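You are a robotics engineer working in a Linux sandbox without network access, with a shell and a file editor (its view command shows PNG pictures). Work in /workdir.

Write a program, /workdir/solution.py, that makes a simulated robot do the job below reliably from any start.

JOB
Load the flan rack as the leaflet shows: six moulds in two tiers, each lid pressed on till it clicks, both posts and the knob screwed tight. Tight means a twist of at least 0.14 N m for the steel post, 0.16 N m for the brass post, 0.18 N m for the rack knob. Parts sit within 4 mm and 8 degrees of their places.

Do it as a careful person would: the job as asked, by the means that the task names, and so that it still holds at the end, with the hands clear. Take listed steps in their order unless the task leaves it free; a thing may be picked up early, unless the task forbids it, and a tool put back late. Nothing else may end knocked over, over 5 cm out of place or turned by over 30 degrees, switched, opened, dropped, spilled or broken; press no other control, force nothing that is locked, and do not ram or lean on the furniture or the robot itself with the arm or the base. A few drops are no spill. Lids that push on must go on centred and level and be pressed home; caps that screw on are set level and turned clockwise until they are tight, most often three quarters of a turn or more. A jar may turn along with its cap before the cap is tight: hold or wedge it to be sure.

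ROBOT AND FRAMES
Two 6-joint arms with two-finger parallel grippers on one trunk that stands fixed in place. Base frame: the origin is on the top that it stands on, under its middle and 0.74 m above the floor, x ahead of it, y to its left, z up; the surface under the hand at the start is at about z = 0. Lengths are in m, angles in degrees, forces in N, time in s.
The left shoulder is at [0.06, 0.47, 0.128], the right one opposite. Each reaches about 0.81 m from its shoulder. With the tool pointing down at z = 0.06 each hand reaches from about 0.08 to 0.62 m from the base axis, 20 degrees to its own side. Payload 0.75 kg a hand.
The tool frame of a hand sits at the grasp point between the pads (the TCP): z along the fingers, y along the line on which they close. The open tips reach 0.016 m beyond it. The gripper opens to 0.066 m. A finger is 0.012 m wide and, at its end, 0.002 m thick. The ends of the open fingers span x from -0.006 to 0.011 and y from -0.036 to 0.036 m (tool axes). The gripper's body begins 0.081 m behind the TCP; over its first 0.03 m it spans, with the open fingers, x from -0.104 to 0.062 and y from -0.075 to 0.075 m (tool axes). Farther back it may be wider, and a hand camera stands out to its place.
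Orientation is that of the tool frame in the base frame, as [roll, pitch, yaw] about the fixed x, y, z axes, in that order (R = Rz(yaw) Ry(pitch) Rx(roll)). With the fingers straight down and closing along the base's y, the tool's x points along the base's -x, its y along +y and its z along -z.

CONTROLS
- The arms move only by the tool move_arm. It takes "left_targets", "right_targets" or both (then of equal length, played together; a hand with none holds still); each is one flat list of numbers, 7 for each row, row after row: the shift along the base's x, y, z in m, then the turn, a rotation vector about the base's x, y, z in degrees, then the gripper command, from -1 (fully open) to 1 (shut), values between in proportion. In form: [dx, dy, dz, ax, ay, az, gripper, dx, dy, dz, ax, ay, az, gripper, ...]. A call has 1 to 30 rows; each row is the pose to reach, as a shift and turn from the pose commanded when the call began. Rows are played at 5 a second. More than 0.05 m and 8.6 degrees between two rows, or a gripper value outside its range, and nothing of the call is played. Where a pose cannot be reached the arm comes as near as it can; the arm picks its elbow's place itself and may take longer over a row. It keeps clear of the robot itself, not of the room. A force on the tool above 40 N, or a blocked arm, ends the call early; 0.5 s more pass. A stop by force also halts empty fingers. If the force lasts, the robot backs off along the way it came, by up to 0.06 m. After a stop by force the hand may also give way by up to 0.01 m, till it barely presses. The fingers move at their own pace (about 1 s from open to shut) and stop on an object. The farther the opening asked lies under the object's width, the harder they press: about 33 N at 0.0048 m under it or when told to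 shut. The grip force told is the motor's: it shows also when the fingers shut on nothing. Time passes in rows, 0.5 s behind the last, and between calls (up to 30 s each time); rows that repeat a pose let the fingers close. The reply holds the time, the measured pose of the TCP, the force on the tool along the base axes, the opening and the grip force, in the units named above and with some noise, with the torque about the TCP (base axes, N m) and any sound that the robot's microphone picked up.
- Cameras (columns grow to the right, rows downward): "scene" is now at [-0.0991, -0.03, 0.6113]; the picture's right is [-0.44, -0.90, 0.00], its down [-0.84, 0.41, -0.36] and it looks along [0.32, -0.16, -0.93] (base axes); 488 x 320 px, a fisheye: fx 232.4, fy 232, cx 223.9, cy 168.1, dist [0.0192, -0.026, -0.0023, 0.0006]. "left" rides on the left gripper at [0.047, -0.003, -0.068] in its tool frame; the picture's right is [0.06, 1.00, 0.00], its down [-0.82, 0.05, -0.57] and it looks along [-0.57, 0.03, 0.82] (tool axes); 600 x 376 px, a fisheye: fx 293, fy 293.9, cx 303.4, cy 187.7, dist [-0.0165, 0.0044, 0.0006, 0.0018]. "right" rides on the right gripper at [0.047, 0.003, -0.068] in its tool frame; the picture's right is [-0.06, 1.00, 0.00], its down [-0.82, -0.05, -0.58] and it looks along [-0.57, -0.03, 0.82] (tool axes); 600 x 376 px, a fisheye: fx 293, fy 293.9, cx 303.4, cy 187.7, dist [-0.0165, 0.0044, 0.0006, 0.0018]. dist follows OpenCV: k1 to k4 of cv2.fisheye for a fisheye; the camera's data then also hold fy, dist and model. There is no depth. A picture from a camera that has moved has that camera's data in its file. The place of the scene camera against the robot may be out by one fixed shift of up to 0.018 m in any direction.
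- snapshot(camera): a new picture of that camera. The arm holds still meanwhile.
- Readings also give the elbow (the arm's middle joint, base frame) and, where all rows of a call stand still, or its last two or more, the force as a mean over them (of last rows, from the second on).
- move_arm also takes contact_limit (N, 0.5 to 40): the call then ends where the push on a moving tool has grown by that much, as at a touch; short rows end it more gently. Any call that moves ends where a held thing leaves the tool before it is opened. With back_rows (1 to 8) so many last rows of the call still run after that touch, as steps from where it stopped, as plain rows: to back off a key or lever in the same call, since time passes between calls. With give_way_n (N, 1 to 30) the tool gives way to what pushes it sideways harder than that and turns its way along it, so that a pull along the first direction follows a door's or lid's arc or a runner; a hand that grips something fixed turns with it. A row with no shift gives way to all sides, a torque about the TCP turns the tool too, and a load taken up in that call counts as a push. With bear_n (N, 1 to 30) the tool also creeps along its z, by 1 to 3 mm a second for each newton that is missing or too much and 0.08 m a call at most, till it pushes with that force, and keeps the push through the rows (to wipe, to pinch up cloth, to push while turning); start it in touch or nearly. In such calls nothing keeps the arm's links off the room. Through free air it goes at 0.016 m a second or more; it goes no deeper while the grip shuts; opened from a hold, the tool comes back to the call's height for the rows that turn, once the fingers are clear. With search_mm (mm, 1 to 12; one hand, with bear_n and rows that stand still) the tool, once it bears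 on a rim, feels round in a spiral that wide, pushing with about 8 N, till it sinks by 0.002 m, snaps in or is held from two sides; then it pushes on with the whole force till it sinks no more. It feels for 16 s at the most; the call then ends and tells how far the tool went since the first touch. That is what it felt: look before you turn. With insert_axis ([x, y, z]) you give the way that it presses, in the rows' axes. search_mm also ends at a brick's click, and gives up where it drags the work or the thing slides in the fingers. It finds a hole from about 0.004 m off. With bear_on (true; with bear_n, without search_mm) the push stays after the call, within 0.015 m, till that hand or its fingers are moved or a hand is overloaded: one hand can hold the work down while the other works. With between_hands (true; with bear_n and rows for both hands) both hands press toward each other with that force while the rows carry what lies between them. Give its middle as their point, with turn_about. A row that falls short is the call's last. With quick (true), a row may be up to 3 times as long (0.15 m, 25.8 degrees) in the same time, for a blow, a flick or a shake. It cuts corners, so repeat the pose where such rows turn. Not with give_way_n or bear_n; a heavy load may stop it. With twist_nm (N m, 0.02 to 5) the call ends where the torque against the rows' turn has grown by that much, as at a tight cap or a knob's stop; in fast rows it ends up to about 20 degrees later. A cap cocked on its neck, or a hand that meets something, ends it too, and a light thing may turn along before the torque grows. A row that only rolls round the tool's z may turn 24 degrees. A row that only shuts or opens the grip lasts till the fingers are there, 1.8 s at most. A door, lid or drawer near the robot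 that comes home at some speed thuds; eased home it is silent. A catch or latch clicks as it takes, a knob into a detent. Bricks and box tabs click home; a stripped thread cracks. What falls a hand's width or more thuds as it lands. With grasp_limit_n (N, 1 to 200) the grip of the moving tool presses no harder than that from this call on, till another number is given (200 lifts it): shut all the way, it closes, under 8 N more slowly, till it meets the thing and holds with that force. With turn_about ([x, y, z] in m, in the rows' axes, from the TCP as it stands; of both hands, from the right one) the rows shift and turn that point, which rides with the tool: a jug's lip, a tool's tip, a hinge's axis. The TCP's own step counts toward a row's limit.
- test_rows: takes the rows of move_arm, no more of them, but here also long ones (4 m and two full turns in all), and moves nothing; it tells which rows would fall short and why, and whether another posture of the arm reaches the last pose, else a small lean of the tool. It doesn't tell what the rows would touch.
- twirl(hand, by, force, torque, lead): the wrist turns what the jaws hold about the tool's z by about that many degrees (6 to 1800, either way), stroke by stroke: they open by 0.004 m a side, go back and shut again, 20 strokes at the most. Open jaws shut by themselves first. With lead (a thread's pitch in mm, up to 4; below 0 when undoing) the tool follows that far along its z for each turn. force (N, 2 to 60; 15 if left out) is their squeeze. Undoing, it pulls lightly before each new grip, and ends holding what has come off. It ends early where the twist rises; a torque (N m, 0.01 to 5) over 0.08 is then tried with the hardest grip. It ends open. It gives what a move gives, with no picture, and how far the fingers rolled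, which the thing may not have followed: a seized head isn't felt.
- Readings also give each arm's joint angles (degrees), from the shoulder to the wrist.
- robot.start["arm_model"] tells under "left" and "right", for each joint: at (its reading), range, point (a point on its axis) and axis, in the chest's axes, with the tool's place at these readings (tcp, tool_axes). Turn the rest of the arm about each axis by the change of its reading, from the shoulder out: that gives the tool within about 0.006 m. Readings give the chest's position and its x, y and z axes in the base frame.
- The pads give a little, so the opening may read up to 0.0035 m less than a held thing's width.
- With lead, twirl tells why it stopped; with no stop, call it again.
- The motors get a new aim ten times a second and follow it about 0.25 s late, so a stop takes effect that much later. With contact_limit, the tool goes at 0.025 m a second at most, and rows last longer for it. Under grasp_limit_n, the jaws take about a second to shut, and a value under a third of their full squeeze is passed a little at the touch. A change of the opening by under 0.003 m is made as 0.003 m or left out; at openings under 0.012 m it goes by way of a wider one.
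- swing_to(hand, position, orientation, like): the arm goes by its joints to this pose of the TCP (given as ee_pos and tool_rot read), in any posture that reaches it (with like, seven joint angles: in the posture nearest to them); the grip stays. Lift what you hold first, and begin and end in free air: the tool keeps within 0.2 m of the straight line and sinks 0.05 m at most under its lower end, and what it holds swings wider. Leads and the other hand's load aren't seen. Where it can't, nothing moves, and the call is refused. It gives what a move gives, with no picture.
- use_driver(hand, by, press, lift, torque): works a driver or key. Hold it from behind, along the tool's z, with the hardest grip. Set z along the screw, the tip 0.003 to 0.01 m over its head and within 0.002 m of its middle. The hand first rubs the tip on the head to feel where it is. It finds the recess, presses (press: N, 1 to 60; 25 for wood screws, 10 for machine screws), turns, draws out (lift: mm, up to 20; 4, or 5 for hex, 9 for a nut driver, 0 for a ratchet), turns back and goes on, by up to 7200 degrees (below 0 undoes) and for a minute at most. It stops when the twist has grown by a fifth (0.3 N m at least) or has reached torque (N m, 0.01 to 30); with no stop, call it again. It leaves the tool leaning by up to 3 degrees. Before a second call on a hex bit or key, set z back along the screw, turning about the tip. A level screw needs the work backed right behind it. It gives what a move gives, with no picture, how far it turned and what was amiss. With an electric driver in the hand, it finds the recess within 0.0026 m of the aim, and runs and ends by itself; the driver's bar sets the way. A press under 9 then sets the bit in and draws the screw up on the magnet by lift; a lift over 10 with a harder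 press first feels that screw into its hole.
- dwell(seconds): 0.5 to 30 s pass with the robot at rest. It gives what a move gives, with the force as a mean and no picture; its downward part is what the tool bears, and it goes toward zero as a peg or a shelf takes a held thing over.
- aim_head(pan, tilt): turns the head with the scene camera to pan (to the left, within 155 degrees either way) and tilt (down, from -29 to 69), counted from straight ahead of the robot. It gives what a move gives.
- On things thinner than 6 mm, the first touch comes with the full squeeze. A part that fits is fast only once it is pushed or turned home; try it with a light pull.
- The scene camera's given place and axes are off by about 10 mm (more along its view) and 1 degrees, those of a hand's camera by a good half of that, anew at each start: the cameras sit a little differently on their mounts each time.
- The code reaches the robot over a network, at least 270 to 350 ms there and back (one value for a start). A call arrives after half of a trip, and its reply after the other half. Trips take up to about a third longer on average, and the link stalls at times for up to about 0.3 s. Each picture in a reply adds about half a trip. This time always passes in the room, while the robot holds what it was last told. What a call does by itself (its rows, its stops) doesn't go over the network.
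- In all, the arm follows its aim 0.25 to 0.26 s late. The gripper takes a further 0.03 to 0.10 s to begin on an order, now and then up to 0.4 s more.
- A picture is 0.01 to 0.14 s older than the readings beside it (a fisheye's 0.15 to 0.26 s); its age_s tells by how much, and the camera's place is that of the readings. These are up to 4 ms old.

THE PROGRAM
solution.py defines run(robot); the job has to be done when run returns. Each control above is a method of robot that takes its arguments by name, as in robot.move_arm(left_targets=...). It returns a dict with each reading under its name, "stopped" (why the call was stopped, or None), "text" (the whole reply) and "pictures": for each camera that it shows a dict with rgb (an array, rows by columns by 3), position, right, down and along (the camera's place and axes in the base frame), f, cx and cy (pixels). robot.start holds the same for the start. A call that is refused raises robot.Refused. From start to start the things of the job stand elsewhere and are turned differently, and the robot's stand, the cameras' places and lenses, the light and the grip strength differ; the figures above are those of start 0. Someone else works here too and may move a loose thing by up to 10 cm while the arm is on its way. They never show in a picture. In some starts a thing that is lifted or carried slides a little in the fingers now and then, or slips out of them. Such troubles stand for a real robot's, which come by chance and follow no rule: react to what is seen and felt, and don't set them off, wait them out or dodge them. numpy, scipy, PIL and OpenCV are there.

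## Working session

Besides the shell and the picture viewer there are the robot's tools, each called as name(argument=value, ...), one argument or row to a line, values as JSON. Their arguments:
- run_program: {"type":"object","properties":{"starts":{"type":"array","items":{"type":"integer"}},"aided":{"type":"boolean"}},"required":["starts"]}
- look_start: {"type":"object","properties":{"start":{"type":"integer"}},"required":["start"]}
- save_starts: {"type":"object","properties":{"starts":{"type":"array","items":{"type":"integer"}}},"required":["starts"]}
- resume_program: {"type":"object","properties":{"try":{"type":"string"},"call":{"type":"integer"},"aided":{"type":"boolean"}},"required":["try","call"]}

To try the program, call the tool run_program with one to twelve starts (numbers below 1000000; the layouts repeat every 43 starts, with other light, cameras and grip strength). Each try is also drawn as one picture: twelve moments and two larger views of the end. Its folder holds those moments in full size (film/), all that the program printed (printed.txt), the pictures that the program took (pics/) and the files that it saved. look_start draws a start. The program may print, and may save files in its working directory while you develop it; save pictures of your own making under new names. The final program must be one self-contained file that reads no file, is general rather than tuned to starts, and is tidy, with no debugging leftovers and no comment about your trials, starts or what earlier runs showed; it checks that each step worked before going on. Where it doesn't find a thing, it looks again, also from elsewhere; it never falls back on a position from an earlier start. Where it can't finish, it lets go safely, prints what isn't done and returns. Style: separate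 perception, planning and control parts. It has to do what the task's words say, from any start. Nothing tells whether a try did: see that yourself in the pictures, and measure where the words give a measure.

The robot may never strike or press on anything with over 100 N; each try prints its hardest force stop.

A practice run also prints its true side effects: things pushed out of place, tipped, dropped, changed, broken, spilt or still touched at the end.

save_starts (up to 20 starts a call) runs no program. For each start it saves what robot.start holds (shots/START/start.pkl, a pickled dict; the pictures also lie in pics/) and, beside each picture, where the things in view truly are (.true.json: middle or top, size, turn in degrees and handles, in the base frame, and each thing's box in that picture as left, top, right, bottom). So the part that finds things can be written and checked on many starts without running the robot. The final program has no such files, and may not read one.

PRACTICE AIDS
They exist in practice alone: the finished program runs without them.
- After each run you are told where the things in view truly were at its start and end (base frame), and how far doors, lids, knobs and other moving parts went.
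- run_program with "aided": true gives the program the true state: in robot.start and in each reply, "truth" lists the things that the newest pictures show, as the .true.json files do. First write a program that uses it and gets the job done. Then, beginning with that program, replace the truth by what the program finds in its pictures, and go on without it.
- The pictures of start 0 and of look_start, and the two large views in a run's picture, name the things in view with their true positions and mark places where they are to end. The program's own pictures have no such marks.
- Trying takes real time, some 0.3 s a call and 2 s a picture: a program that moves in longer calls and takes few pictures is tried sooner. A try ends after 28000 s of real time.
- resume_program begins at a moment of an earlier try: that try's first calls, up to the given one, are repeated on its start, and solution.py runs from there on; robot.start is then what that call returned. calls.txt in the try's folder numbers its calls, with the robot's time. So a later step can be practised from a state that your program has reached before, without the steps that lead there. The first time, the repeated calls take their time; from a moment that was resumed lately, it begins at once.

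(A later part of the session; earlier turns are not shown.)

```bash
cd /workdir && cat src/d_search.py
```

```text
# ======================================================================================
# Perception: locating a part whose place is roughly known
# ======================================================================================
def edge_contrast(picture, edges, frames):
    """For each of many trial frames, how much of an edge shows at each model point (0 to 1)."""
    local = inverse(picture.pose) @ frames
    at = picture.pixels(edges.points @ local[:, :3, :3].transpose(0, 2, 1) + local[:, None, :3, 3])
    middle = local[len(local) // 2]
    along, outward = (picture.pixels(apply(middle, edges.points + 1e-4 * way))
                      - picture.pixels(apply(middle, edges.points)) for way in (edges.along, edges.outward))
    normal = along[:, ::-1] * [1, -1] / (np.linalg.norm(along, axis=1)[:, None] + 1e-12)
    normal *= np.where((outward * normal).sum(1) < 0, -1.5, 1.5)[:, None]
    image = picture.softened(edges.channel)
    outside, inside = picture.sample(image, at + normal), picture.sample(image, at - normal)
    slope = (outside - inside) / 3
    if edges.channel == 'colour':
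        slope = np.linalg.norm(slope, axis=-1) / ((outside + inside).mean(-1) / 2 + 10)
    slope = slope * edges.sign if edges.sign else np.abs(slope)
    return np.tanh(np.maximum(slope, 0) / (2 * edges.strength)) * picture.shows(at)


def frame_scores(picture, model, frames, blockers=()):
    """How well the model's edges show in each of the trial frames, which lie near the middle one."""
    middle, eye = frames[len(frames) // 2], picture.pose[:3, 3]
    scores = np.zeros(len(frames))
    for edges in model(apply(inverse(middle), eye)):
        edges = only(edges, ~behind(eye, apply(middle, edges.points), blockers))
        if len(edges.points):
            scores += edge_contrast(picture, edges, frames).sum(1)
    return scores


def best_frame(picture, model, frames, blockers=()):
    return frames[frame_scores(picture, model, frames, blockers).argmax()]


def shifted_frames(frame, *ranges):
    """The frame at every point of a grid of shifts along the base's axes."""
    shifts = np.stack(np.meshgrid(*ranges, indexing='ij'), -1).reshape(-1, 3)
    frames = np.tile(frame, (len(shifts), 1, 1))
    frames[:, :3, 3] += shifts
    return frames


def locate(picture, model, guess, sigma, blockers=(), reaches=(4, 3, 2, 2)):
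    eye = picture.pose[:3, 3]
    return fit_edges(picture, model, guess, sigma, reaches, lambda points: behind(eye, points, blockers))


def best_fit(fits):
    return max(fits, key=lambda fit: fit.support)


def fullest_fit(fits):
    """The best of fits that differ in how much of the part they have in view."""
    return max(fits, key=lambda fit: fit.support * fit.matches)


def with_pattern(picture, kind, frame, sigma, blockers=(), reaches=(4, 3, 2, 2)):
    """Locate a plate whose middle is known, turning it so that its rings and holes lie on those in the picture."""
    guesses = []
    for middle in span(kind.period / 2, 15 * DEG)[1:]:
        frames = np.array([turned(frame, middle + yaw) for yaw in span(7.5 * DEG, 0.75 * DEG)])
        scores = frame_scores(picture, kind.edges, frames, blockers)
        guesses.append((scores.max() - scores.mean(), frames[scores.argmax()]))
    guesses.sort(key=lambda guess: -guess[0])
    fit = best_fit(locate(picture, kind.edges, guess, sigma, blockers, reaches) for _, guess in guesses[:2])
    turn = yaw_of(inverse(frame) @ fit.pose)
    return fit._replace(pose=turned(fit.pose, wrap(turn, kind.period) - turn))


def sight(picture, kind, guess, blockers=(), tilt=0.4 * DEG):
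    """Locate a part that stands or lies within a few millimetres of the guess."""
    flat, model = span(6 * MM, MM), kind.outline(guess)
    guess = best_frame(picture, model, shifted_frames(guess, flat, flat, span(4.5 * MM, 1.5 * MM)), blockers)
    sigma = sigmas(3 * MM, 2 * MM, tilt, 3 * DEG if kind.period or lies(guess) else 1e-6)
    if kind.period:
        return with_pattern(picture, kind, guess, sigma, blockers)
    return locate(picture, model, guess, sigma, blockers)


def fallen_poses(kind, place):
    """The ways in which a dropped part comes to rest on this place: on its side, propped up, or on top of others."""
    def resting(tilt, way):
        turn, foot = rot(way * UP) @ rot([0, tilt, 0]), kind.solids[0][0] * np.sin(tilt)
        return pose(place + foot * UP - turn[:, 2] * [1, 1, 0] * kind.height / 2, turn)

    if kind.prone:
        return [resting(kind.prone, way) for way in np.arange(0, 360, 4) * DEG]
    return ([resting(tilt * DEG, way) for tilt in range(4, 29, 4) for way in np.arange(0, 2 * np.pi, 4.5 / tilt)]
            + [upright(place + height * UP) for height in np.arange(0, 50, 4) * MM])


def stud_shows(picture, kind, blockers, frame):
    """How far a thin bar shows where the stud of a lying post belongs; below 0 if that place looks bare."""
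    eye = picture.pose[:3, 3]
    side = np.cross(frame[:3, 2], eye - frame[:3, 3])
    axis = apply(frame, np.linspace(kind.bears + 5 * MM, kind.height - 3 * MM, 10)[:, None] * UP)
    pixels = picture.project(axis + np.reshape([9, -9, -1.5, 0, 1.5], (-1, 1, 1)) * MM * side / np.linalg.norm(side))
    colours = picture.sample(picture.softened('colour'), pixels)
    contrast = np.linalg.norm(colours[:2, None] - colours[2:], axis=-1).min(0).max(0) / (colours.mean() + 10)
    seen = picture.shows(pixels).all(0) & ~behind(eye, axis, [*blockers, (frame, *kind.solids[0])])
    return (np.tanh(contrast / 0.2) - 0.5) @ seen


def search_fallen(picture, kind, place, blockers=()):
    """Locate a part that has fallen near this place on the ground."""
    def likeliest(frame):
        frames = shifted_frames(frame, flat, flat, [0])
        scores = frame_scores(picture, kind.outline(frame), frames, blockers)
        return scores.max(), frames[scores.argmax()]

    flat, sigma = span(42 * MM, 2 * MM), sigmas(3 * MM, (3 if kind.prone else 10) * MM, 4 * DEG, 3 * DEG)
    guesses = [max(map(likeliest, alike), key=lambda guess: guess[0])[1]
               for alike in np.array_split(fallen_poses(kind, place), 24)]
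    fit = fullest_fit(locate(picture, kind.outline(guess), guess, sigma, blockers, (6, 4, 3, 2, 2)) for guess in guesses)
    if kind in (STEEL, BRASS):
        ways = fit.pose, fit.pose @ pose(kind.bears * UP, rot([0, np.pi, 0]))
        return fit._replace(pose=max(ways, key=partial(stud_shows, picture, kind, blockers)))
    return with_pattern(picture, kind, fit.pose, sigmas(MM, MM, DEG, 3 * DEG), blockers) if kind.period else fit


def slipped_holds(hold, tips):
    """The hold slid along the pads by every small amount, and tipped between them by each of these angles."""
    slips = np.array(list(product(span(10 * MM, MM), span(12 * MM, MM), tips)))
    pads = TIP - [0, 0, 6 * MM]
    changes = np.tile(np.eye(4), (len(slips), 1, 1))
    changes[:, :3, :3] = Rotation.from_rotvec(slips[:, 2:] * [0, 1, 0]).as_matrix()
    changes[:, :3, 3] = pads - changes[:, :3, :3] @ pads + slips[:, [0, 0, 1]] * [1, 0, 1]
    return changes @ hold


def sight_held(picture, kind, tool, hold):
    """Locate a part in the fingers. That it has slid, tipped or turned is believed only if it shows clearly."""
    def refined(guess, reaches):
        return locate(picture, kind.held_edges, guess, sigmas(2 * MM, 2 * MM, 2 * DEG), reaches=reaches)

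    fit = refined(tool @ hold, (6, 4, 3, 2, 2))
    guesses = [best_frame(picture, kind.held_edges, tool @ slipped_holds(hold, middle + span(3 * DEG, 1.5 * DEG)))
               for middle in span(15 * DEG, 7.5 * DEG)]
    slipped = best_fit(refined(guess, (4, 3, 2, 2)) for guess in guesses)
    if slipped.support > fit.support + (0.12 if fit.support > 0.5 else 0):
        fit = slipped
    return with_pattern(picture, kind, fit.pose, sigmas(MM, MM, 0.5 * DEG, 3 * DEG)) if kind.period else fit


def sight_seated_mould(picture, guess, blockers):
    """Locate a mould in its ring by its rim; where that is faint, by all that shows of it."""
    fits = [locate(picture, edges, guess, sigmas(2 * MM, 0.3 * MM, 0.1 * DEG), blockers, (8, 4, 3, 2, 2))
            for edges in (MOULD.edges, MOULD.held_edges)]
    return fits[0] if fits[0].support > 0.45 else best_fit(fits)


def sight_rack(picture, rack, blockers=(), guess=None):
    """Locate the base by all that shows of the rack."""
    guess, flat = rack.level_pose() if guess is None else guess, span(9.6 * MM, 1.2 * MM)
    guess = best_frame(picture, rack.edges, shifted_frames(guess, flat, flat, [0]), blockers)
    return locate(picture, rack.edges, guess, sigmas(4 * MM, 3 * MM, 0.5 * DEG, 3 * DEG), blockers, (8, 4, 3, 2, 2))


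def search_rack(picture, rack, blockers):
    """Locate the base of a rack that may have been pushed aside and turned."""
    fit = sight_rack(picture, rack, blockers)
    if fit.support > 0.6:
        return fit
    flat = span(0.11, 3 * MM)
    guess = best_frame(picture, rack.edges, shifted_frames(rack.level_pose(), flat, flat, [0]))
    guess = best_frame(picture, rack.edges, np.array([turned(guess, yaw) for yaw in span(58 * DEG, 2 * DEG)]))
    return best_fit([fit, sight_rack(picture, rack, blockers, guess)])


# ======================================================================================
# Perception: searching the table
# ======================================================================================
class Grid:
    """Places on the table, rows along x and columns along y."""

    STEP = 2 * MM

    def __init__(self, low, high):
        xs, ys = (np.arange(a, b, self.STEP) for a, b in zip(low[:2], high))
        self.points = np.stack(np.meshgrid(xs, ys, [0.0], indexing='ij'), -1)[:, :, 0]
        self.shape = self.points.shape[:2]

    def distances(self, centre):
        return np.hypot(self.points[..., 0] - centre[0], self.points[..., 1] - centre[1])

    def view(self, picture, channel, height):
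        """The picture redrawn on the level plane at this height, and where it shows that plane."""
        pixels, eye = picture.project(self.points + height * UP), picture.pose[:3, 3]
        steep = self.distances(eye) < 1.7 * (eye[2] - height)
        return picture.sample(picture.channel(channel), pixels), picture.shows(pixels) & steep


TABLE = Grid((-0.1, -0.7), (0.72, 0.7))

# From above, each part shows discs (heights, radii in mm) that differ from what lies around them
# in one of the ways listed. A flan is yellow, or else bleached by a highlight. A place that has
# less of the look than least is not taken for the part.
Look = namedtuple('Look', 'contrasts heights inside outside least', defaults=[0.35])
LOOKS = {
    RINGED: Look({'yellow': -0.15}, [5], 80, 100),
    BASE: Look({'yellow': -0.15}, [14], 80, 100),
    SHELF: Look({'yellow': -0.15}, [2], 80, 100),
    COVER: Look({'warm': -0.6}, [2], 80, 100),
    MOULD: Look({'yellow': 0.3, 'shade': 0.5}, [41], 20, 32, 0.37),
    LID: Look({'red': 0.6}, [5], 24, 36),
    KNOB: Look({'lively': -0.8}, [22], 10, 24),
    STEEL: Look({'yellow': -0.12}, [69], 4, 16, 0.55),
    BRASS: Look({'yellow': 0.25}, [12, 32, 52], 3, 17, 0.55),
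}
# A part that is not clearly seen standing is looked for lying, and then less strictly.
SECOND_LOOKS = [
    (BRASS, Look({'yellow': 0.25}, [10], 3, 38, 0.55)),
    (MOULD, Look({'yellow': -0.12}, [35], 11, 38, 0.5)),
    (STEEL, Look({'yellow': -0.12}, [12], 3, 42, 0.55)),
    (STEEL, LOOKS[STEEL]._replace(least=0.35)),
]


def likeness(pictures, look, grid, level=TRAY_FLOOR / 2):
    """For each place, how much of this look it has (up to 1). Steep views count most."""
    total, weight = np.zeros((2,) + grid.shape, np.float32)
    pad = int(look.outside * MM / grid.STEP) + 2

    def samples(image, angle):
        """The padded image inside and outside the disc, on two opposite sides."""
        corners = [pad + np.round(radius * MM / grid.STEP * heading(angle + half)[:2]).astype(int)
                   for half in (0, np.pi) for radius in (look.inside, look.outside)]
        return [image[row:row + grid.shape[0], column:column + grid.shape[1]] for row, column in corners]

    def excess(image, angle):
        a, beside_a, b, beside_b = samples(image, angle)
        return np.minimum(a - beside_a, b - beside_b)

    for picture, height in product(pictures, look.heights):
        views = [grid.view(picture, channel, level + height * MM) for channel in look.contrasts]
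        images = [np.pad(cv2.GaussianBlur(values, (0, 0), 1.1) / contrast, pad)
                  for (values, _), contrast in zip(views, look.contrasts.values())]
        seen, eye = np.pad(views[0][1], pad), picture.pose[:3, 3]
        steepness = (1 + (grid.distances(eye) / (eye[2] - level)) ** 2) ** -2
        for angle in np.arange(8) * np.pi / 8:
            counts = steepness * np.all(samples(seen, angle), axis=0)
            total += counts * np.tanh(np.max([excess(image, angle) for image in images], axis=0))
            weight += counts
    return total / (weight + 1.5 * len(look.heights))


def peaks(score, grid, spacing, count, least):
    """The best places on a score map, at least spacing apart."""
    score, found = score.copy(), []
    while len(found) < count and score.max() > least:
        found.append(grid.points[np.unravel_index(score.argmax(), grid.shape)])
        score[grid.distances(found[-1]) < spacing] = least
    return found


def likeliest_place(picture, kind, near, within):
    """The place near the given one that looks most like such a part, or None."""
    half = within + LOOKS[kind].outside * MM
    grid = Grid(near - half, near + half)
    places = peaks(likeness([picture], LOOKS[kind], grid, near[2]) * (grid.distances(near) < within), grid, 0, 1, 0.15)
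    return places[0] + near[2] * UP if places else None


def sight_loose(picture, thing, within, blockers, tilt):
    """Locate a loose part that may have moved by so much since it was seen; if at all, it may also have fallen."""
    kind, guess = thing.kind, thing.pose
    if tilt_of(guess) > DEG:
        tilt = max(tilt, 2 * DEG)
    elif within:
        place = likeliest_place(picture, kind, thing.position, within)
        guess = guess if place is None else upright(place, yaw_of(guess))
    fit = sight(picture, kind, guess, blockers, tilt)
    if within and (fit.support < 0.5 or lies(guess)):
        fallen = search_fallen(picture, kind, thing.extent[0], blockers)
        if fallen.support > max(fit.support + 0.1, 0.45) and fallen.matches > 30:
            return fallen
    return fit


def sight_plate(picture, kind, near):
    """Locate a plate from a rough place, with a camera whose tilt may be off."""
    def rim(eye):
        return kind.edges(eye)[:1]

    def found_from(place):
        guess = best_frame(picture, rim, shifted_frames(upright(place), *[span(12 * MM, 2 * MM)] * 3))
        guess = locate(picture, rim, guess, sigmas(10 * MM, 10 * MM, 4 * DEG), reaches=(8, 6, 4, 3)).pose
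        return with_pattern(picture, kind, guess, sigmas(10 * MM, 10 * MM, 4 * DEG, 4 * DEG), reaches=(6, 4, 3, 2, 2))

    likeliest = likeliest_place(picture, kind, near, 0.07)
    fit = found_from(near if likeliest is None else likeliest)
    return fit if fit.support > 0.6 else best_fit([fit, found_from(near)])


def best_sighting(pictures, place, sighting):
    """The best fit that sighting(picture) gives in those pictures that show most around the place."""
    around = place + 70 * MM * heading(np.arange(24) * 15 * DEG)
    pictures = sorted(pictures, key=lambda picture: flat_distance(picture.pose[:3, 3], place)
                      - picture.shows(picture.project(around)).mean())
    return fullest_fit(map(sighting, pictures[:3]))


def find_plates(pictures):
    """Rough places of the base and the shelf: the two ringed plates, the base nearer the middle."""
    fits, around = [], 50 * MM * heading(np.arange(12) * 30 * DEG)
    for picture in pictures:
        for place in peaks(likeness([picture], LOOKS[RINGED], TABLE), TABLE, 0.15, 3, 0.35):
            is_blue = np.median(picture.sample(picture.channel('warm'), picture.project(place + around))) < -0.15
            if not is_blue:
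                fits.append(sight_plate(picture, RINGED, place + TRAY_FLOOR * UP))
    places = []
    for fit in sorted(fits, key=lambda fit: -fit.support):
        if fit.support > 0.5 and all(flat_distance(fit.pose[:3, 3], place) > 0.15 for place in places):
            places.append(fit.pose[:3, 3] * [1, 1, 0])
    if len(places) < 2:
        raise Trouble('the base and the shelf are not both in view')
    return sorted(places[:2], key=lambda place: abs(place[1]))


def hide_things(pictures, things):
    around = heading(np.arange(24) * 15 * DEG)
    for picture, (frame, radius, low, high) in product(pictures, solids_of(things)):
        rims = np.vstack([(radius + 3 * MM) * around + height * UP for height in (low, high)])
        hull = cv2.convexHull(picture.project(apply(frame, rims)).round().astype(np.int32))
        cv2.fillConvexPoly(picture.hidden, hull, 1)


def depth_in(mask):
    return cv2.distanceTransform(mask.astype(np.uint8), cv2.DIST_L2, 5) * Grid.STEP


def grown(mask, distance):
    """The mask widened by this distance; narrowed if it is negative."""
    return depth_in(~mask) <= distance if distance > 0 else depth_in(mask) > -distance


class Ground:
    """What covers the table: bare wood, trays, or something foreign that has to be kept clear of."""

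    def __init__(self, pictures, things):
        seen_by, floor_by, tray_by = np.zeros((3,) + TABLE.shape)
        for camera in {picture.camera for picture in pictures}:
            views = [(*TABLE.view(picture, 'yellow', 3 * MM), TABLE.view(picture, 'red', 3 * MM)[0])
                     for picture in pictures if picture.camera == camera]
            colours = np.vstack([np.c_[yellow[seen], red[seen]] for yellow, seen, red in views])
            wood = np.median(colours[(colours[:, 0] > 0.38) & (colours[:, 1] > 0.14)], axis=0)
            for yellow, seen, red in views:
                floor = seen & (cv2.blur(yellow, (3, 3)) > wood[0] - 0.2)
                seen_by += seen
                floor_by += floor
                tray_by += floor & (cv2.blur(red, (3, 3)) < wood[1] - 0.17)
        floor = floor_by > 0.4 * seen_by
        tray = floor & (tray_by > 0.5 * floor_by)
        covered = [TABLE.distances(thing.position) < thing.kind.radius + 10 * MM for thing in things]
        labels = cv2.connectedComponents(grown(np.any([floor] + covered, axis=0), -6 * MM).astype(np.uint8))[1]
        self.table = grown(grown(labels == 1 + np.bincount(labels.ravel())[1:].argmax(), 31 * MM), -25 * MM)
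        self.tray = grown(grown(tray, -4 * MM), 4 * MM) & self.table
        self.wood = floor & self.table & ~tray
        self.foreign = grown(grown((seen_by > 0) & ~self.table, -10 * MM), 10 * MM)

    def level(self, place, radius):
        """The height of what a part stands on, judged by what lies around it."""
        around = np.abs(TABLE.distances(place) - radius - 15 * MM) < 5 * MM
        return TRAY_FLOOR if self.tray[around].sum() > self.wood[around].sum() else 0.0


def take_stock(pictures, known, shoulders, missed):
    """Find the ground, and roughly where those loose parts are that are not yet known.

    missed lists things that a closer look has not borne out; their places count less.
    """
    hide_things(pictures, known)
    free = TABLE.distances((0, 0)) > TRUNK_RADIUS + 20 * MM
    for shoulder in shoulders:
        free &= TABLE.distances(shoulder) > MOUNT_RADIUS
    found, ground = [], None
    for kind, look in [(kind, LOOKS[kind]) for kind in STOCK] + SECOND_LOOKS:
        if kind.twist:
            ground = ground or Ground(pictures, known + found)
            free &= grown(ground.table, -look.outside * MM / 2)
        count = STOCK[kind] - sum(thing.kind is kind for thing in known + found)
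        if not count:
            continue
        misses = sum(TABLE.distances(thing.extent[0]) < 35 * MM for thing in missed if thing.kind is kind)
        score = likeness(pictures, look, TABLE) * free * 0.75 ** misses
        things = [Thing(kind, upright(place + TRAY_FLOOR / 2 * UP))
                  for place in peaks(score, TABLE, 1.8 * kind.radius, count, look.least)]
        for thing in things if kind.period else ():
            fit = best_sighting(pictures, thing.position, partial(sight_plate, kind=kind, near=thing.position))
            thing.pose = turned(thing.pose, yaw_of(fit.pose))
        hide_things(pictures, things)
        found += things
    for thing in found:
        thing.pose[2, 3] = ground.level(thing.position, thing.kind.radius)
    return ground, found


# ======================================================================================
# Perception: the errors in the arms' readings
# ======================================================================================
def solve_calibration(kin, mount, sightings, height):
    """Joint offsets and camera mount that make several sightings of one plate agree.

    A sighting is the joints' readings and the camera's pose in the plate's frame. Also gives
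    the plate's pose.
    """
    first = kin.forward(sightings[0][0]) @ mount @ inverse(sightings[0][1])
    plate = upright([*first[:2, 3], height], yaw_of(first))
    aligned = []
    for q, camera in sightings:
        turn = yaw_of(kin.forward(q) @ mount @ inverse(camera)) - yaw_of(plate)
        aligned.append((q, upright((0, 0, 0), turn - wrap(turn, BASE.period)) @ camera))
    noise = sigmas(0.3 * MM, 0.3 * MM, 0.1 * DEG, 0.1 * DEG)
    prior = np.r_[np.array([0.6, 0.6, 0.6, 2, 2, 2]) * DEG, [0.2 * MM] * 3, np.array([0.15, 0.4, 0.15]) * DEG,
                  sigmas(30 * MM, MM, 1e-5, 1)]

    def misses(scaled):
        x = scaled * prior
        return np.concatenate([step_between(kin.forward(q + x[:6]) @ nudged(mount, x[6:12]),
                                            nudged(plate, x[12:]) @ camera) / noise
                               for q, camera in aligned] + [scaled])

    result = least_squares(misses, np.zeros(18))
    if np.sqrt(np.mean(result.fun ** 2)) > 2.5:
        raise Trouble('the views of a plate do not agree')
    x = result.x * prior
    return x[:6], nudged(mount, x[6:12]), nudged(plate, x[12:])


def shoulder_errors(shoulders, sightings):
    """The turn of each arm about its shoulder that brings their sightings of the base together."""
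    slopes = np.array([[*np.cross(UP, seen[:3, 3] - shoulder)[:2], 1] for shoulder, seen in zip(shoulders, sightings)])
    miss = np.r_[(sightings[1] - sightings[0])[:2, 3], wrap(yaw_of(sightings[1]) - yaw_of(sightings[0]), BASE.period)]
    noise = np.array([2 * MM, 2 * MM, 0.6 * DEG])
    system = np.vstack([slopes.T * [1, -1] / noise[:, None], np.eye(2) / (1.5 * DEG)])
    return np.linalg.lstsq(system, np.r_[miss / noise, 0, 0], rcond=None)[0]
```

```bash
cd /workdir && cat src/e_plan.py src/f_arm.py
```

```text
# ======================================================================================
# Planning
# ======================================================================================
# Obstacles are upright cylinders, one to a row: x, y, radius, top, and how much they count.
# A Move is the way in which one arm takes a thing to a target: grasp is the tool's pose in the
# thing's frame, and turn is by how much the thing ends turned against the target's frame.
Move = namedtuple('Move', 'cost arm thing grasp turn')
COMFORT = 13 * MM
HOVER = 14 * MM
STAGING_COST, SHUNNING_COST = 45, 200
TRUNK = np.array([[0, 0, TRUNK_RADIUS, 0.185, 1]])


def part_obstacles(things):
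    return np.reshape([[x, y, radius, z + radius * np.sin(tilt_of(frame)), 1]
                       for frame, radius, low, high in solids_of(things)
                       for x, y, z in apply(frame, np.linspace(high * UP, low * UP, 5 if lies(frame) else 1))], (-1, 5))


def ground_obstacles(ground):
    """Foreign things are of unknown height: they are taken to rise steeply from their outline."""
    depth, places = depth_in(ground.foreign)[::8, ::8], TABLE.points[::8, ::8]
    keep = (depth > 6 * MM) & (depth < 0.16) & (flat_distance(places.T, (0, 0)).T > TRUNK_RADIUS + 40 * MM)
    rows = np.ones(keep.sum())
    return np.vstack([TRUNK, np.c_[places[keep][:, :2], 9 * MM * rows, np.maximum(1.75 * depth[keep], 0.11), 0.1 * rows]])


def hand_points(gap):
    """Points round the wrist, and on the underside of the fingers, the gripper's body, its outrigger and its camera."""
    points = [40 * MM * heading(np.arange(8) * 45 * DEG) - height * UP for height in (0.13, 0.17, 0.21)]
    for side in (1, -1):
        front, back, outer_back, outer_front = finger_corners(gap, side, np.arange(0, 97, 8) * MM)
        points += [front, back, *np.linspace(outer_back, outer_front, 4)]
    for first, last, half, z in ((-40, 40, 75, -81), (-110, -50, 35, -95), (34, 64, 17, -62)):
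        xs, ys = np.linspace(first, last, (last - first) // 14 + 2), np.linspace(-half, half, half // 7 + 2)
        points.append(np.array(list(product(xs, ys, [z]))) * MM)
    return np.vstack(points)


def load_points(kind, hold):
    return apply(hold, np.vstack([radius * heading(np.arange(0, 2 * np.pi, 12 * MM / max(radius, 15 * MM))) + end * UP
                                  for radius, *ends in kind.solids for end in ends]))


def spacings(tools, points, obstacles, margin):
    """For each pose, point and nearby obstacle: how far beside and how far above it the point is."""
    at = (points @ tools[:, :3, :3].transpose(0, 2, 1) + tools[:, None, :3, 3]).astype(np.float32)
    away = np.linalg.norm(tools[:, None, :2, 3] - obstacles[:, :2], axis=2).min(0) - obstacles[:, 2]
    widest = np.linalg.norm(at[..., :2] - tools[:, None, :2, 3], axis=2).max()
    near = obstacles[(away < widest + margin) & (obstacles[:, 3] + margin > at[..., 2].min())].astype(np.float32)
    beside = np.hypot(at[..., 0, None] - near[:, 0], at[..., 1, None] - near[:, 1]) - near[:, 2]
    return beside, at[..., 2, None] - near[:, 3], near[:, 4]


def lift_needed(tools, points, obstacles, margin):
    beside, above, _ = spacings(tools, points, obstacles, margin + 5 * MM)
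    return np.where(beside < margin, margin + 5 * MM - above, 0).max((1, 2), initial=0)


def pose_costs(kin, tools, points, obstacles, rise):
    """How awkward it is to work at each pose: crowded, stretched or twisted; infinite if out of reach."""
    spare = kin.longest - np.maximum(kin.stretch(tools), kin.stretch(pose(rise * UP) @ tools))
    rolls = np.abs([kin.roll(tool) for tool in tools])
    wrists = (tools @ kin.wrist)[:, :2] - kin.shoulder[:2]
    nearest = np.clip(-wrists @ kin.shoulder[:2] / (wrists ** 2).sum(1), 0, 1)[:, None] * wrists + kin.shoulder[:2]
    usable = (spare > 2 * MM) & (rolls < 150 * DEG) & (np.linalg.norm(nearest, axis=1) > TRUNK_RADIUS + 50 * MM)
    strains = np.maximum(np.abs(kin.bends(tools) - 68 * DEG) - 36 * DEG, 0)
    costs = 0.1 * (np.maximum(22 * MM - spare, 0) / MM) ** 2 + (rolls / (30 * DEG)) ** 2 + (strains / (2 * DEG)) ** 2
    usable &= strains < 16 * DEG
    costs[~usable] = np.inf
    if usable.any():
        beside, above, weights = spacings(tools[usable], points, obstacles, COMFORT)
        costs[usable] += (np.maximum(COMFORT - np.maximum(beside, above).min(1), 0) / MM) ** 2 @ weights
    return costs


def resemblance(tools, others):
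    """For each pose, how many of the others are much like it."""
    others = np.reshape(others, (-1, 4, 4))
    near = np.linalg.norm(tools[:, None, :3, 3] - others[:, :3, 3], axis=2) < 20 * MM
    return (near & (np.einsum('aij,bij->ab', tools[:, :3, :3], others[:, :3, :3]) > 1 + 2 * np.cos(25 * DEG))).sum(1)


def grasp_of(kind, yaw, lean):
    """The tool's pose in the part's frame. What is to be screwed is taken on the wrist's axis."""
    rotation, tip = tool_rotation(yaw, lean), TIP * [not kind.twist, 1, 1]
    return pose((kind.tips + 6 * MM * abs(np.sin(lean))) * UP - rotation @ tip, rotation)


def plan_lying(arm, thing, target, obstacles):
    """Take a lying thing. To stand it up, the hand leans one way when it takes it and the other way at the end."""
    kind, moves = thing.kind, []
    points, pads = hand_points(kind.opening), TIP - 0.22 * kind.width * UP
    if lies(target):
        turns, leans = [0], product((0, np.pi), (0, 14, -14))
    else:
        turns, leans = np.arange(36) * 10 * DEG, ((0, -32), (np.pi, 40))
    for yaw, lean in leans:
        rotation = tool_rotation(yaw, kind.prone * np.cos(yaw) + lean * DEG)
        grasp = pose((kind.tips + 7 * MM) * UP - rotation @ pads, rotation)
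        take, puts = (thing.pose @ grasp)[None], np.array([turned(target, turn) @ grasp for turn in turns])
        costs = (pose_costs(arm.kin, take, points, obstacles, kind.tips + 22 * MM)
                 + SHUNNING_COST * resemblance(take, arm.shunned) + abs(lean) / 4)
        if np.isfinite(costs[0]):
            costs = costs + pose_costs(arm.kin, puts, points, obstacles, kind.clear)
            moves.append(Move(costs.min(), arm, thing, grasp, turns[costs.argmin()]))
    return cheapest(move for move in moves if np.isfinite(move.cost))


def plan_turning(arm, thing, spot, obstacles):
    """Ways to lay a lying thing on the spot so that it points another way; the cost includes standing it up then."""
    for frame in fallen_poses(thing.kind, spot[:3, 3])[::9]:
        second = plan_lying(arm, Thing(thing.kind, frame), spot, obstacles)
        first = second and plan_lying(arm, thing, frame, obstacles)
        if first:
            yield first._replace(cost=first.cost + second.cost + STAGING_COST), frame


def plan_move(arm, thing, target, obstacles, into_seat):
    """The least awkward way for this arm to take the thing to the target; None if there is none."""
    if lies(thing.pose):
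        return plan_lying(arm, thing, target, obstacles)
    kind, yaws = thing.kind, np.arange(36) * 10 * DEG
    points, alike = hand_points(kind.opening), max(round(kind.period / (10 * DEG)), 1)
    rise = max(kind.clear, kind.entry + 6 * MM if into_seat else 0)
    most = 0 if into_seat and kind.twist else kind.lean
    best = None
    for lean in sorted(span(most, 4 * DEG), key=abs):
        extra = abs(lean) / DEG * (3 if lean > 0 else 4)
        if lean < -16.1 * DEG or (best and extra >= best.cost):
            continue
        grasps = np.array([grasp_of(kind, yaw, lean) for yaw in yaws])
        take, put = (pose_costs(arm.kin, frame @ grasps, points, obstacles, height).reshape(-1, alike)
                     for frame, height in ((thing.pose, kind.clear + 15 * MM), (target, rise)))
        take += SHUNNING_COST * resemblance(thing.pose @ grasps, arm.shunned).reshape(-1, alike)
        costs = take.min(0) + put.min(0) + extra
        k = costs.argmin()
        if costs[k] < (best.cost if best else np.inf):
            taken, laid = take[:, k].argmin() * alike + k, put[:, k].argmin() * alike + k
            best = Move(costs[k], arm, thing, grasps[taken], yaws[laid] - yaws[taken])
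    return best


def plan_laying(arm, spots, obstacles):
    """Where the arm can put down what it holds: at the thing's home, else upright on a spot, else on its side."""
    thing, kind, points = arm.held, arm.held.kind, hand_points(arm.held.kind.opening)
    standing = [turned(spot, turn) for spot in spots for turn in np.arange(36) * 10 * DEG]
    lying = [frame for spot in spots if kind.prone for frame in fallen_poses(kind, spot[:3, 3])[::3]]
    for places in filter(None, ([thing.home], standing, lying)):
        tools = np.array(places) @ inverse(arm.hold)
        costs = pose_costs(arm.kin, tools, points, obstacles, 14 * MM)
        costs[(points @ tools[:, 2, :3].T + tools[:, 2, 3]).min(0) < -4 * MM] = np.inf
        if np.isfinite(costs.min()):
            return places[costs.argmin()]
    return thing.home


def cheapest(moves):
    return min(filter(None, moves), key=lambda move: move.cost, default=None)


def free_spots(ground, things, size, centres, within):
    """Some roomy places on the bare table for a part of this radius, within this distance of all the centres if may be."""
    room = depth_in(ground.wood) + 20 * MM
    for x, y, radius, top, _ in np.vstack([TRUNK, part_obstacles(things)]):
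        room = np.minimum(room, TABLE.distances((x, y)) - radius - min(top, 0.15) / 4)
    too_far = np.max([np.maximum(TABLE.distances(centre) - within, 0) for centre in centres], axis=0)
    usable = (depth_in(ground.wood) > size + 8 * MM) & (room > size + 5 * MM)
    return [upright(spot) for spot in peaks(usable * (1 + np.minimum(room, 0.075) - too_far), TABLE, 30 * MM, 6, 0)]


def viewpoint(kin, thing, tool, obstacles):
    """A pose from which the camera sees the thing well, turned like the given one if it can be."""
    kind, azimuth = thing.kind, kin.azimuth(thing.position)
    ahead = TIP + [-0.25 * kind.radius, 0, max(35 * MM, 1.25 * kind.radius)]
    for rotation in [tool[:3, :3]] + [tool_rotation(azimuth, lean * DEG) for lean in range(0, 50, 8)]:
        view = pose(thing.extent[1] - rotation @ ahead, rotation)
        view = raised(view, lift_needed(view[None], hand_points(FULL_GAP), obstacles, 6 * MM)[0])
        if kin.stretch(view) < kin.longest - 3 * MM and abs(kin.roll(view)) < 160 * DEG:
            return view
    raise Trouble('there is no place from which to see the %s' % kind.name)


def between(kin, start, end, pace, bulge=0.0, split=1):
    """Poses one row apart from start to end, easing off at the end; split divides each row.

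    The hand turns the way round that the wrist allows; bulge bends the way to the left.
    """
    turn = kin.roll(end) - kin.roll(start) + wrap(kin.azimuth(end @ kin.wrist) - kin.azimuth(start @ kin.wrist))
    shift = end[:3, 3] - start[:3, 3]
    rest = rotvec(rot(-turn * UP) @ end[:3, :3] @ start[:3, :3].T)
    side = np.cross(UP, shift) / (np.hypot(*shift[:2]) + 1e-9)
    count = int(np.ceil(max(np.hypot(np.linalg.norm(shift), np.pi * bulge) / pace,
                            np.hypot(turn / 6.5, np.linalg.norm(rest) / 5) / DEG, 1e-3)))
    parts = np.r_[np.arange(count), [count - 0.4, count - 0.1] if count > 1 else [], count] / count
    parts = np.interp(np.arange((len(parts) - 1) * split + 1) / split, np.arange(len(parts)), parts)
    return np.array([pose(start[:3, 3] + part * shift + bulge * np.sin(np.pi * part) * side,
                          rot(part * turn * UP) @ rot(part * rest) @ start[:3, :3]) for part in parts])


def route(kin, start, goal, points, obstacles, pace=28 * MM):
    """Poses that lead up, over or round the obstacles as low as may be, and down to the goal."""
    bulges = (0, 0.05, -0.05, 0.1, -0.1, 0.15, -0.15) if flat_distance(start[:3, 3], goal[:3, 3]) > 0.06 else (0,)
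    for margin in (15 * MM, 9 * MM, 4 * MM, MM):
        best, best_cost = None, np.inf
        for bulge in bulges:
            if 2 * abs(bulge) > best_cost:
                break
            fine = between(kin, start, goal, pace, bulge, split=3)
            lifts = lift_needed(fine, points, obstacles, margin)
            tools, rows = fine[::3], np.arange(len(fine[::3]))
            needs = tools[:, 2, 3] + maximum_filter1d(lifts, 5)[::3]
            heights = (needs - pace * np.abs(rows[:, None] - rows)).max(1)
            heights = np.minimum(np.maximum.accumulate(heights), np.maximum.accumulate(heights[::-1])[::-1])
            cost = 2 * abs(bulge) + 4 * (heights.max() - tools[:, 2, 3].max())
            tools[:, 2, 3] = heights
            if cost < best_cost and kin.stretch(tools).max() < kin.longest:
                best, best_cost = tools, cost
        if best is not None:
            return [*between(kin, start, best[0], pace)[1:], *best[1:], *between(kin, best[-1], goal, pace)[1:]]
    raise Trouble('there is no way past the things on the table')


def waypoints(start, goal):
    """A hand that is to turn first comes near upright, and leans far over only once it has arrived."""
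    if np.linalg.norm(step_between(start, goal)[3:]) < 20 * DEG:
        return [goal]
    return [pose(tool[:3, 3], tool_rotation(tool_yaw(tool), -0.35 * np.arcsin(tool[2, 0])))
            for tool in (start, goal) if tilt_of(-tool) > 36 * DEG] + [goal]


def overview_poses(kin, variant):
    """Poses from which a hand's camera sees its half of the table; each variant has others."""
    side = np.sign(kin.shoulder[1])
    ahead, outward, turn = [(0, 0, 0), (0.025, 0.02, -8), (-0.01, -0.02, 8)][variant % 3]
    return [pose([x + ahead, side * (y + outward), 0.25], tool_rotation(side * (yaw + turn) * DEG, lean * DEG))
            for x, y, yaw, lean in ((0.33, 0.4, 0, 0), (0.42, 0.3, 0, 8), (0.35, 0.1, 0, 10), (0.25, 0.09, 0, 0),
                                    (0.28, 0.25, 0, 0), (0.17, 0.17, 0, -8), (0.13, 0.23, -165, -4),
                                    (0.11, 0.31, 0, -12), (0.2, 0.42, 0, 0))]


def calibration_poses(kin, place):
    rotations = [tool_rotation(kin.azimuth(place) + yaw * DEG, lean * DEG)
                 for yaw, lean in ((0, 8), (70, 0), (0, -10), (-70, 0), (0, 20))]
    return [pose(place + BASE_TOP * UP - rotation @ [-25 * MM, 0, 0.13], rotation) for rotation in rotations]


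def park_pose(kin):
    return pose([0.22, 0.37 * np.sign(kin.shoulder[1]), 0.24], tool_rotation(0))


# ======================================================================================
# Control: one arm
# ======================================================================================
SHOULDER, ELBOW, WRIST_ROLL = np.eye(6)[[1, 2, 5]]


class Arm:
    """Moves one arm, allowing for its joints' friction and sag and for errors in its readings.

    q is what the joints read and aim what their motors were told. A joint comes to rest short
    of its aim by its friction, its sag and a remainder, the bias, which is learnt on the way;
    lead is that part of the aim which makes up for friction.
    hold is the pose of the held thing in the tool's frame; shunned lists grasps that have failed.
    """

    FRICTION = np.array([0.27, 0.66, 0.5, 0.15, 0.17, 0.4]) * DEG
    SAG = np.array([0, 2.3, 2.1, 0, 0, 0]) * DEG
    STIFFNESS = np.array([43, 265, 227, 10, 37, 10])
    ROLL_RANGE = 162 * DEG
    SNUG = 0.07

    def __init__(self, robot, side):
        self.robot, self.side = robot, side
        self.kin = Kinematics(robot.start['arm_model'][side], np.array(robot.start['chest position']))
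        self.offsets, self.grip = np.zeros(6), -1.0
        self.held = self.hold = None
        self.sounds, self.idle_twists, self.shunned = [], [], []
        self.read(robot.start)
        self.mount = inverse(self.tool) @ Picture(robot.start['pictures'][side]).pose
        self.guess_aim()

    def read(self, reply):
        def value(name):
            return np.array(reply[self.side + '_' + name], float)
        seed = value('joint angles')[Kinematics.JOINTS] * DEG
        turn = Rotation.from_euler('xyz', value('tool_rot'), degrees=True).as_matrix()
        exact = self.kin.solve(pose(value('ee_pos'), turn), seed)
        self.q = seed if exact is None or np.abs(exact - seed).max() > 0.3 * DEG else exact
        self.gap, self.squeeze = float(value('finger_gap')), float(value('grip_force'))
        self.twist = -value('wrist_torque') @ turn[:, 2]
        if reply.get('heard'):
            self.sounds.append(str(reply['heard']))

    @property
    def tool(self):
        return self.kin.forward(self.q + self.offsets)

    def points(self):
        """Points on the hand and on what it holds, in the tool's frame."""
        hand = hand_points(max(self.gap, FULL_GAP * (1 - self.grip) / 2))
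        return np.vstack([hand, load_points(self.held.kind, self.hold)]) if self.held else hand

    def pin(self, picture):
        """Give one of this arm's pictures its camera's pose by the present calibration."""
        tool = self.kin.forward(picture.joints + self.offsets)
        picture.pose = tool @ self.mount
        hide_fingers(picture, tool, picture.gap)
        return picture

    def look(self):
        data = self.robot.snapshot(camera=self.side)['pictures'][self.side]
        return self.pin(Picture(data, self.side, self.q, self.gap))

    def sag(self, q):
        return -self.kin.chain(q)[1][2] * self.SAG

    def lag(self):
        return self.aim + self.sag(self.q) - self.q

    def guess_aim(self):
        """After a call that moved the motors' aim by itself, take it to lie where the arm rests."""
        self.aim, self.bias, self.lead, self.aim_known = self.q - self.sag(self.q), np.zeros(6), np.zeros(6), False

    def relax(self):
        """Aim the motors at where the arm is, so that it presses on nothing."""
        self.lead = np.zeros(6)
        if self.aim_known:
            self.play([self.q - self.sag(self.q) + self.bias])
        else:
            self.swing(self.q)

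    def draw_in(self):
        """Bend the elbow, in case that the arm is stretched out straight."""
        self.swing(self.posture(self.kin.drawn_in(self.tool, 20 * MM), self.q))

    def swing(self, q):
        """Go by the joints to a posture near by. Afterwards the motors' aim is known."""
        aim = q - self.sag(q)
        target = self.kin.forward(aim)
        angles = Rotation.from_matrix(target[:3, :3]).as_euler('xyz', degrees=True)
        try:
            self.read(self.robot.swing_to(hand=self.side, position=target[:3, 3].tolist(),
                                          orientation=angles.tolist(), like=np.insert(aim / DEG, 2, 0).tolist()))
        except self.robot.Refused:
            return
        self.aim, self.bias, self.aim_known = aim, np.zeros(6), True

    def send(self, steps, aim, **options):
        """Play rows of shifts and turns that end at this aim."""
        rows = np.array([[*step[:3], *step[3:] / DEG, self.grip] for step in steps])
        try:
            reply = self.robot.move_arm(**{self.side + '_targets': rows.ravel().tolist()}, **options)
        except self.robot.Refused as refusal:
            raise Trouble('a move of the %s arm was refused: %s' % (self.side, refusal))
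        self.read(reply)
        self.aim = aim
        if reply['stopped'] or 'out of reach' in reply['text']:
            self.guess_aim()
        if reply['stopped']:
            raise Trouble('the %s arm was stopped: %s' % (self.side, reply['stopped']))

    def play(self, aims, **options):
        start = self.kin.forward(self.aim)
        self.send([step_between(start, self.kin.forward(aim)) for aim in aims], aims[-1], **options)

    def posture(self, tool, seed):
        """The joint readings, near the seed, that give this pose."""
        q = self.kin.solve(tool, seed + self.offsets + ELBOW * max(2 * self.kin.STRAIGHTEST - seed[2], 0))
        if q is None or q[2] < 0.6 * self.kin.STRAIGHTEST or np.any(
                (q - self.offsets < self.kin.low + 5 * DEG) | (q - self.offsets > self.kin.high - 5 * DEG)):
            raise Trouble('the %s arm cannot reach there' % self.side)
        return q - self.offsets

    def track(self, postures):
        """Lead each joint through the postures, its aim running ahead by what friction takes.

        A joint that is to stand still keeps its aim, less that lead.
        """
        level, last, aims = self.aim - self.lead + self.sag(self.q), self.q, []
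        self.lead = np.zeros(6)
        for q in postures:
            moves = np.abs(q - last) > 0.02 * DEG
            self.lead = np.where(moves, np.sign(q - last) * self.FRICTION, self.lead)
            last, level = np.where(moves, q, last), np.where(moves, q + self.bias, level)
            aims.append(level - self.sag(last) + self.lead)
        self.play(aims)

    def bound_bias(self):
        """The bias, as far as it agrees with where the free arm has come to rest."""
        return np.clip(self.bias, self.lag() - self.FRICTION, self.lag() + self.FRICTION)

    def follow(self, tools, touching=False):
        """Go through poses that are one row apart. Only a way through free air tells the bias."""
        postures = [self.q]
        for tool in tools:
            postures.append(self.posture(tool, postures[-1]))
        for first in range(1, len(postures), 29):
            start, stretch = self.q, postures[first:first + 29]
            self.track(stretch + stretch[-1:])
            if not touching:
                last_step = stretch[-1] - ([start] * 4 + stretch)[-4]
                sure = (np.abs(last_step) > 0.25 * DEG) & (np.abs(self.q - start) > 0.15 * DEG)
                self.bias = np.where(sure, self.lag() - np.sign(last_step) * self.FRICTION, self.bound_bias())

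    def move(self, target, pace=30 * MM, touching=False):
        self.follow(between(self.kin, self.tool, target, pace)[1:], touching)

    def lift(self, height, way=UP, pace=10 * MM):
        """Raise the tool along this way, drawing it in toward the shoulder where the arm's reach ends."""
        tools = between(self.kin, self.tool, pose(height * way) @ self.tool, pace)[1:]
        self.follow([self.kin.drawn_in(tool) for tool in tools])

    def slopes(self, point):
        """How a point that rides with the tool moves with each joint."""
        tool, jacobian = self.kin.chain(self.q + self.offsets)
        return jacobian[:3] + np.cross(jacobian[3:].T, tool[:3, :3] @ point).T

    def wrist_bends(self, point, shift, way):
        """The turns of the wrist's two bending joints that shift a point of the tool so, except along this way."""
        return np.r_[0, 0, 0, np.linalg.solve(np.c_[self.slopes(point)[:, 3:5], way], shift)[:2], 0]

    def settle(self, target, point=TIP, way=UP, tolerance=0.5 * MM):
        """Bring a point of the tool onto the line that leads this way to its place in the target pose.

        Only the wrist bends for it, since the large joints go by jerks of some millimetres.
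        """
        for _ in range(6):
            turns = self.wrist_bends(point, apply(target, point) - apply(self.tool, point), way)
            turns *= np.abs(turns) * np.linalg.norm(self.slopes(point), axis=0) > tolerance
            if not turns.any():
                break
            self.track([self.q + np.clip(turns, -DEG, DEG)] * 2)
            self.bias = self.bound_bias()

    def centre(self, target):
        """Bring the fingers, which are near this pose, closely to it, unless something holds them off."""
        miss, rise = step_between(self.tool, target), 0.0
        if np.linalg.norm(miss[:3]) > 3.5 * MM or np.linalg.norm(miss[3:5]) > DEG:
            self.move(target, 5 * MM)
        self.settle(target)
        for _ in range(3):
            earlier, rise = rise, apply(target, TIP)[2] - apply(self.tool, TIP)[2]
            if abs(rise) < 3.5 * MM or abs(rise - earlier) < MM:
                break
            self.dip(TIP, rise, 3 * MM)
            self.settle(target)

    def dip_way(self, point):
        """How a point of the tool moves in a dip, for each unit of height."""
        return self.slopes(point)[:, 1] / self.slopes(point)[2, 1]

    def give(self, point, force):
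        """How far the shoulder lets a point of the tool yield to this force from below."""
        return force * self.slopes(point)[2, 1] ** 2 / self.STIFFNESS[1]

    def dip(self, point, rise, short):
        """Raise or lower a point of the tool by the shoulder alone. The other joints stick, so it keeps its line.

        It may end short by so much, where it meets something; if it stops sooner, it is aimed farther.
        """
        slope = self.slopes(point)[2, 1]
        goal = self.q[1] + rise / slope
        for _ in range(3):
            turn, count = SHOULDER * (goal - self.q[1]), int(abs(rise) / (3 * MM)) + 1
            self.track([self.q + turn * min(k + 1, count) / count for k in range(count + 1)])
            if (goal - self.q[1]) * slope * np.sign(rise) < short:
                return
            self.bias = self.bias + SHOULDER * np.clip(goal - self.q[1], -0.4 * DEG, 0.4 * DEG)

    def before_dip(self, target, point, rise):
        """The pose from which a dip by rise leads to the target."""
        q = self.posture(target, self.q) + self.offsets
        return self.kin.forward(q + SHOULDER * rise / self.slopes(point)[2, 1])

    def press(self, force):
        """Come down on what lies just under the finger tips, and bear on it for a moment with about this force.

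        Each joint is aimed on by as much as its share of the force bends it, so that nothing is pushed sideways.
        """
        slopes = self.slopes(TIP)[2]
        rest = np.where(SHOULDER, self.q - self.sag(self.q) + self.bias, self.aim - self.lead)
        touch = rest - SHOULDER * (np.sign(slopes[1]) * self.FRICTION + 3 * MM / slopes[1])
        self.lead = np.zeros(6)
        self.play([touch - share * force * slopes / self.STIFFNESS
                   for share in (0, 0, 0.25, 0.5, 0.75, 1, 1, 1, 1, 0.66, 0.33, 0)] + [rest] * 2)

    def roll_left(self, way):
        """How far the wrist can still roll clockwise (way 1) or back (way -1), seen from above."""
        return self.ROLL_RANGE - way * self.kin.spin * self.aim[5]

    def roll(self, angle):
        count = max(int(np.ceil(abs(angle) / (20 * DEG))), 1)
        axis = self.kin.forward(self.aim)[:3, 2]
        self.send([np.r_[0, 0, 0, axis * angle * k / count] for k in range(1, count + 1)],
                  self.aim + WRIST_ROLL * self.kin.spin * angle)

    def swivel(self, point, angle):
        """Roll clockwise about a point of the tool. The wrist bends to keep it in place; the large joints bear on."""
        place, postures = apply(self.tool, point), [self.q]
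        for _ in range(int(angle / (6 * DEG))):
            q = postures[-1] + WRIST_ROLL * self.kin.spin * 6 * DEG
            postures.append(q + self.wrist_bends(point, place - apply(self.kin.forward(q + self.offsets), point), UP))
        self.lead[:3] = 0
        self.track(postures + postures[-1:])

    def wind(self, goal, snug):
        """Roll clockwise, by small steps once the thing is snug, till its twist has reached the goal.

        It also ends where the fingers slip or the wrist runs out. Gives the twist that the thing has borne, over and
        above the wrist's own friction: the mean of the two highest readings, since the load eases off after each step.
        """
        twists, borne, gap = [], 0.0, self.gap
        while borne < goal and len(twists) < 9 and abs(self.gap - gap) < MM and self.roll_left(1) > 2 * DEG:
            self.roll(min((3 if snug or twists else 20) * DEG, self.roll_left(1)))
            twists.append(self.twist - np.mean(self.idle_twists))
            if np.mean(twists) < self.SNUG:
                self.idle_twists.append(self.twist)
                twists = []
            borne = sum(sorted(twists)[-2:]) / 2
        return borne

    def clicked(self):
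        return any('snap' in sound or 'click' in sound for sound in self.sounds)

    def aim_fingers(self, gap):
        """The fingers go to this gap in the course of the next move."""
        self.grip = 1 - 2 * gap / FULL_GAP

    def open(self, gap, bearing_on=False):
        if not bearing_on:
            self.relax()
        self.aim_fingers(gap)
        self.held = None
        for _ in range(3):
            self.play([self.aim] * 2)
            if self.gap > gap - 4 * MM:
                return
        raise Trouble('the %s hand does not open' % self.side)

    def shut(self, squeeze):
        self.relax()
        self.aim_fingers(0)
        for _ in range(3):
            self.play([self.aim] * 3, grasp_limit_n=squeeze)
            if self.squeeze > 0.6 * min(squeeze, 30):
                return

    def grips(self, kind):
        return self.grip > 0.99 and kind.width - 5 * MM < self.gap < kind.width + 4 * MM
```

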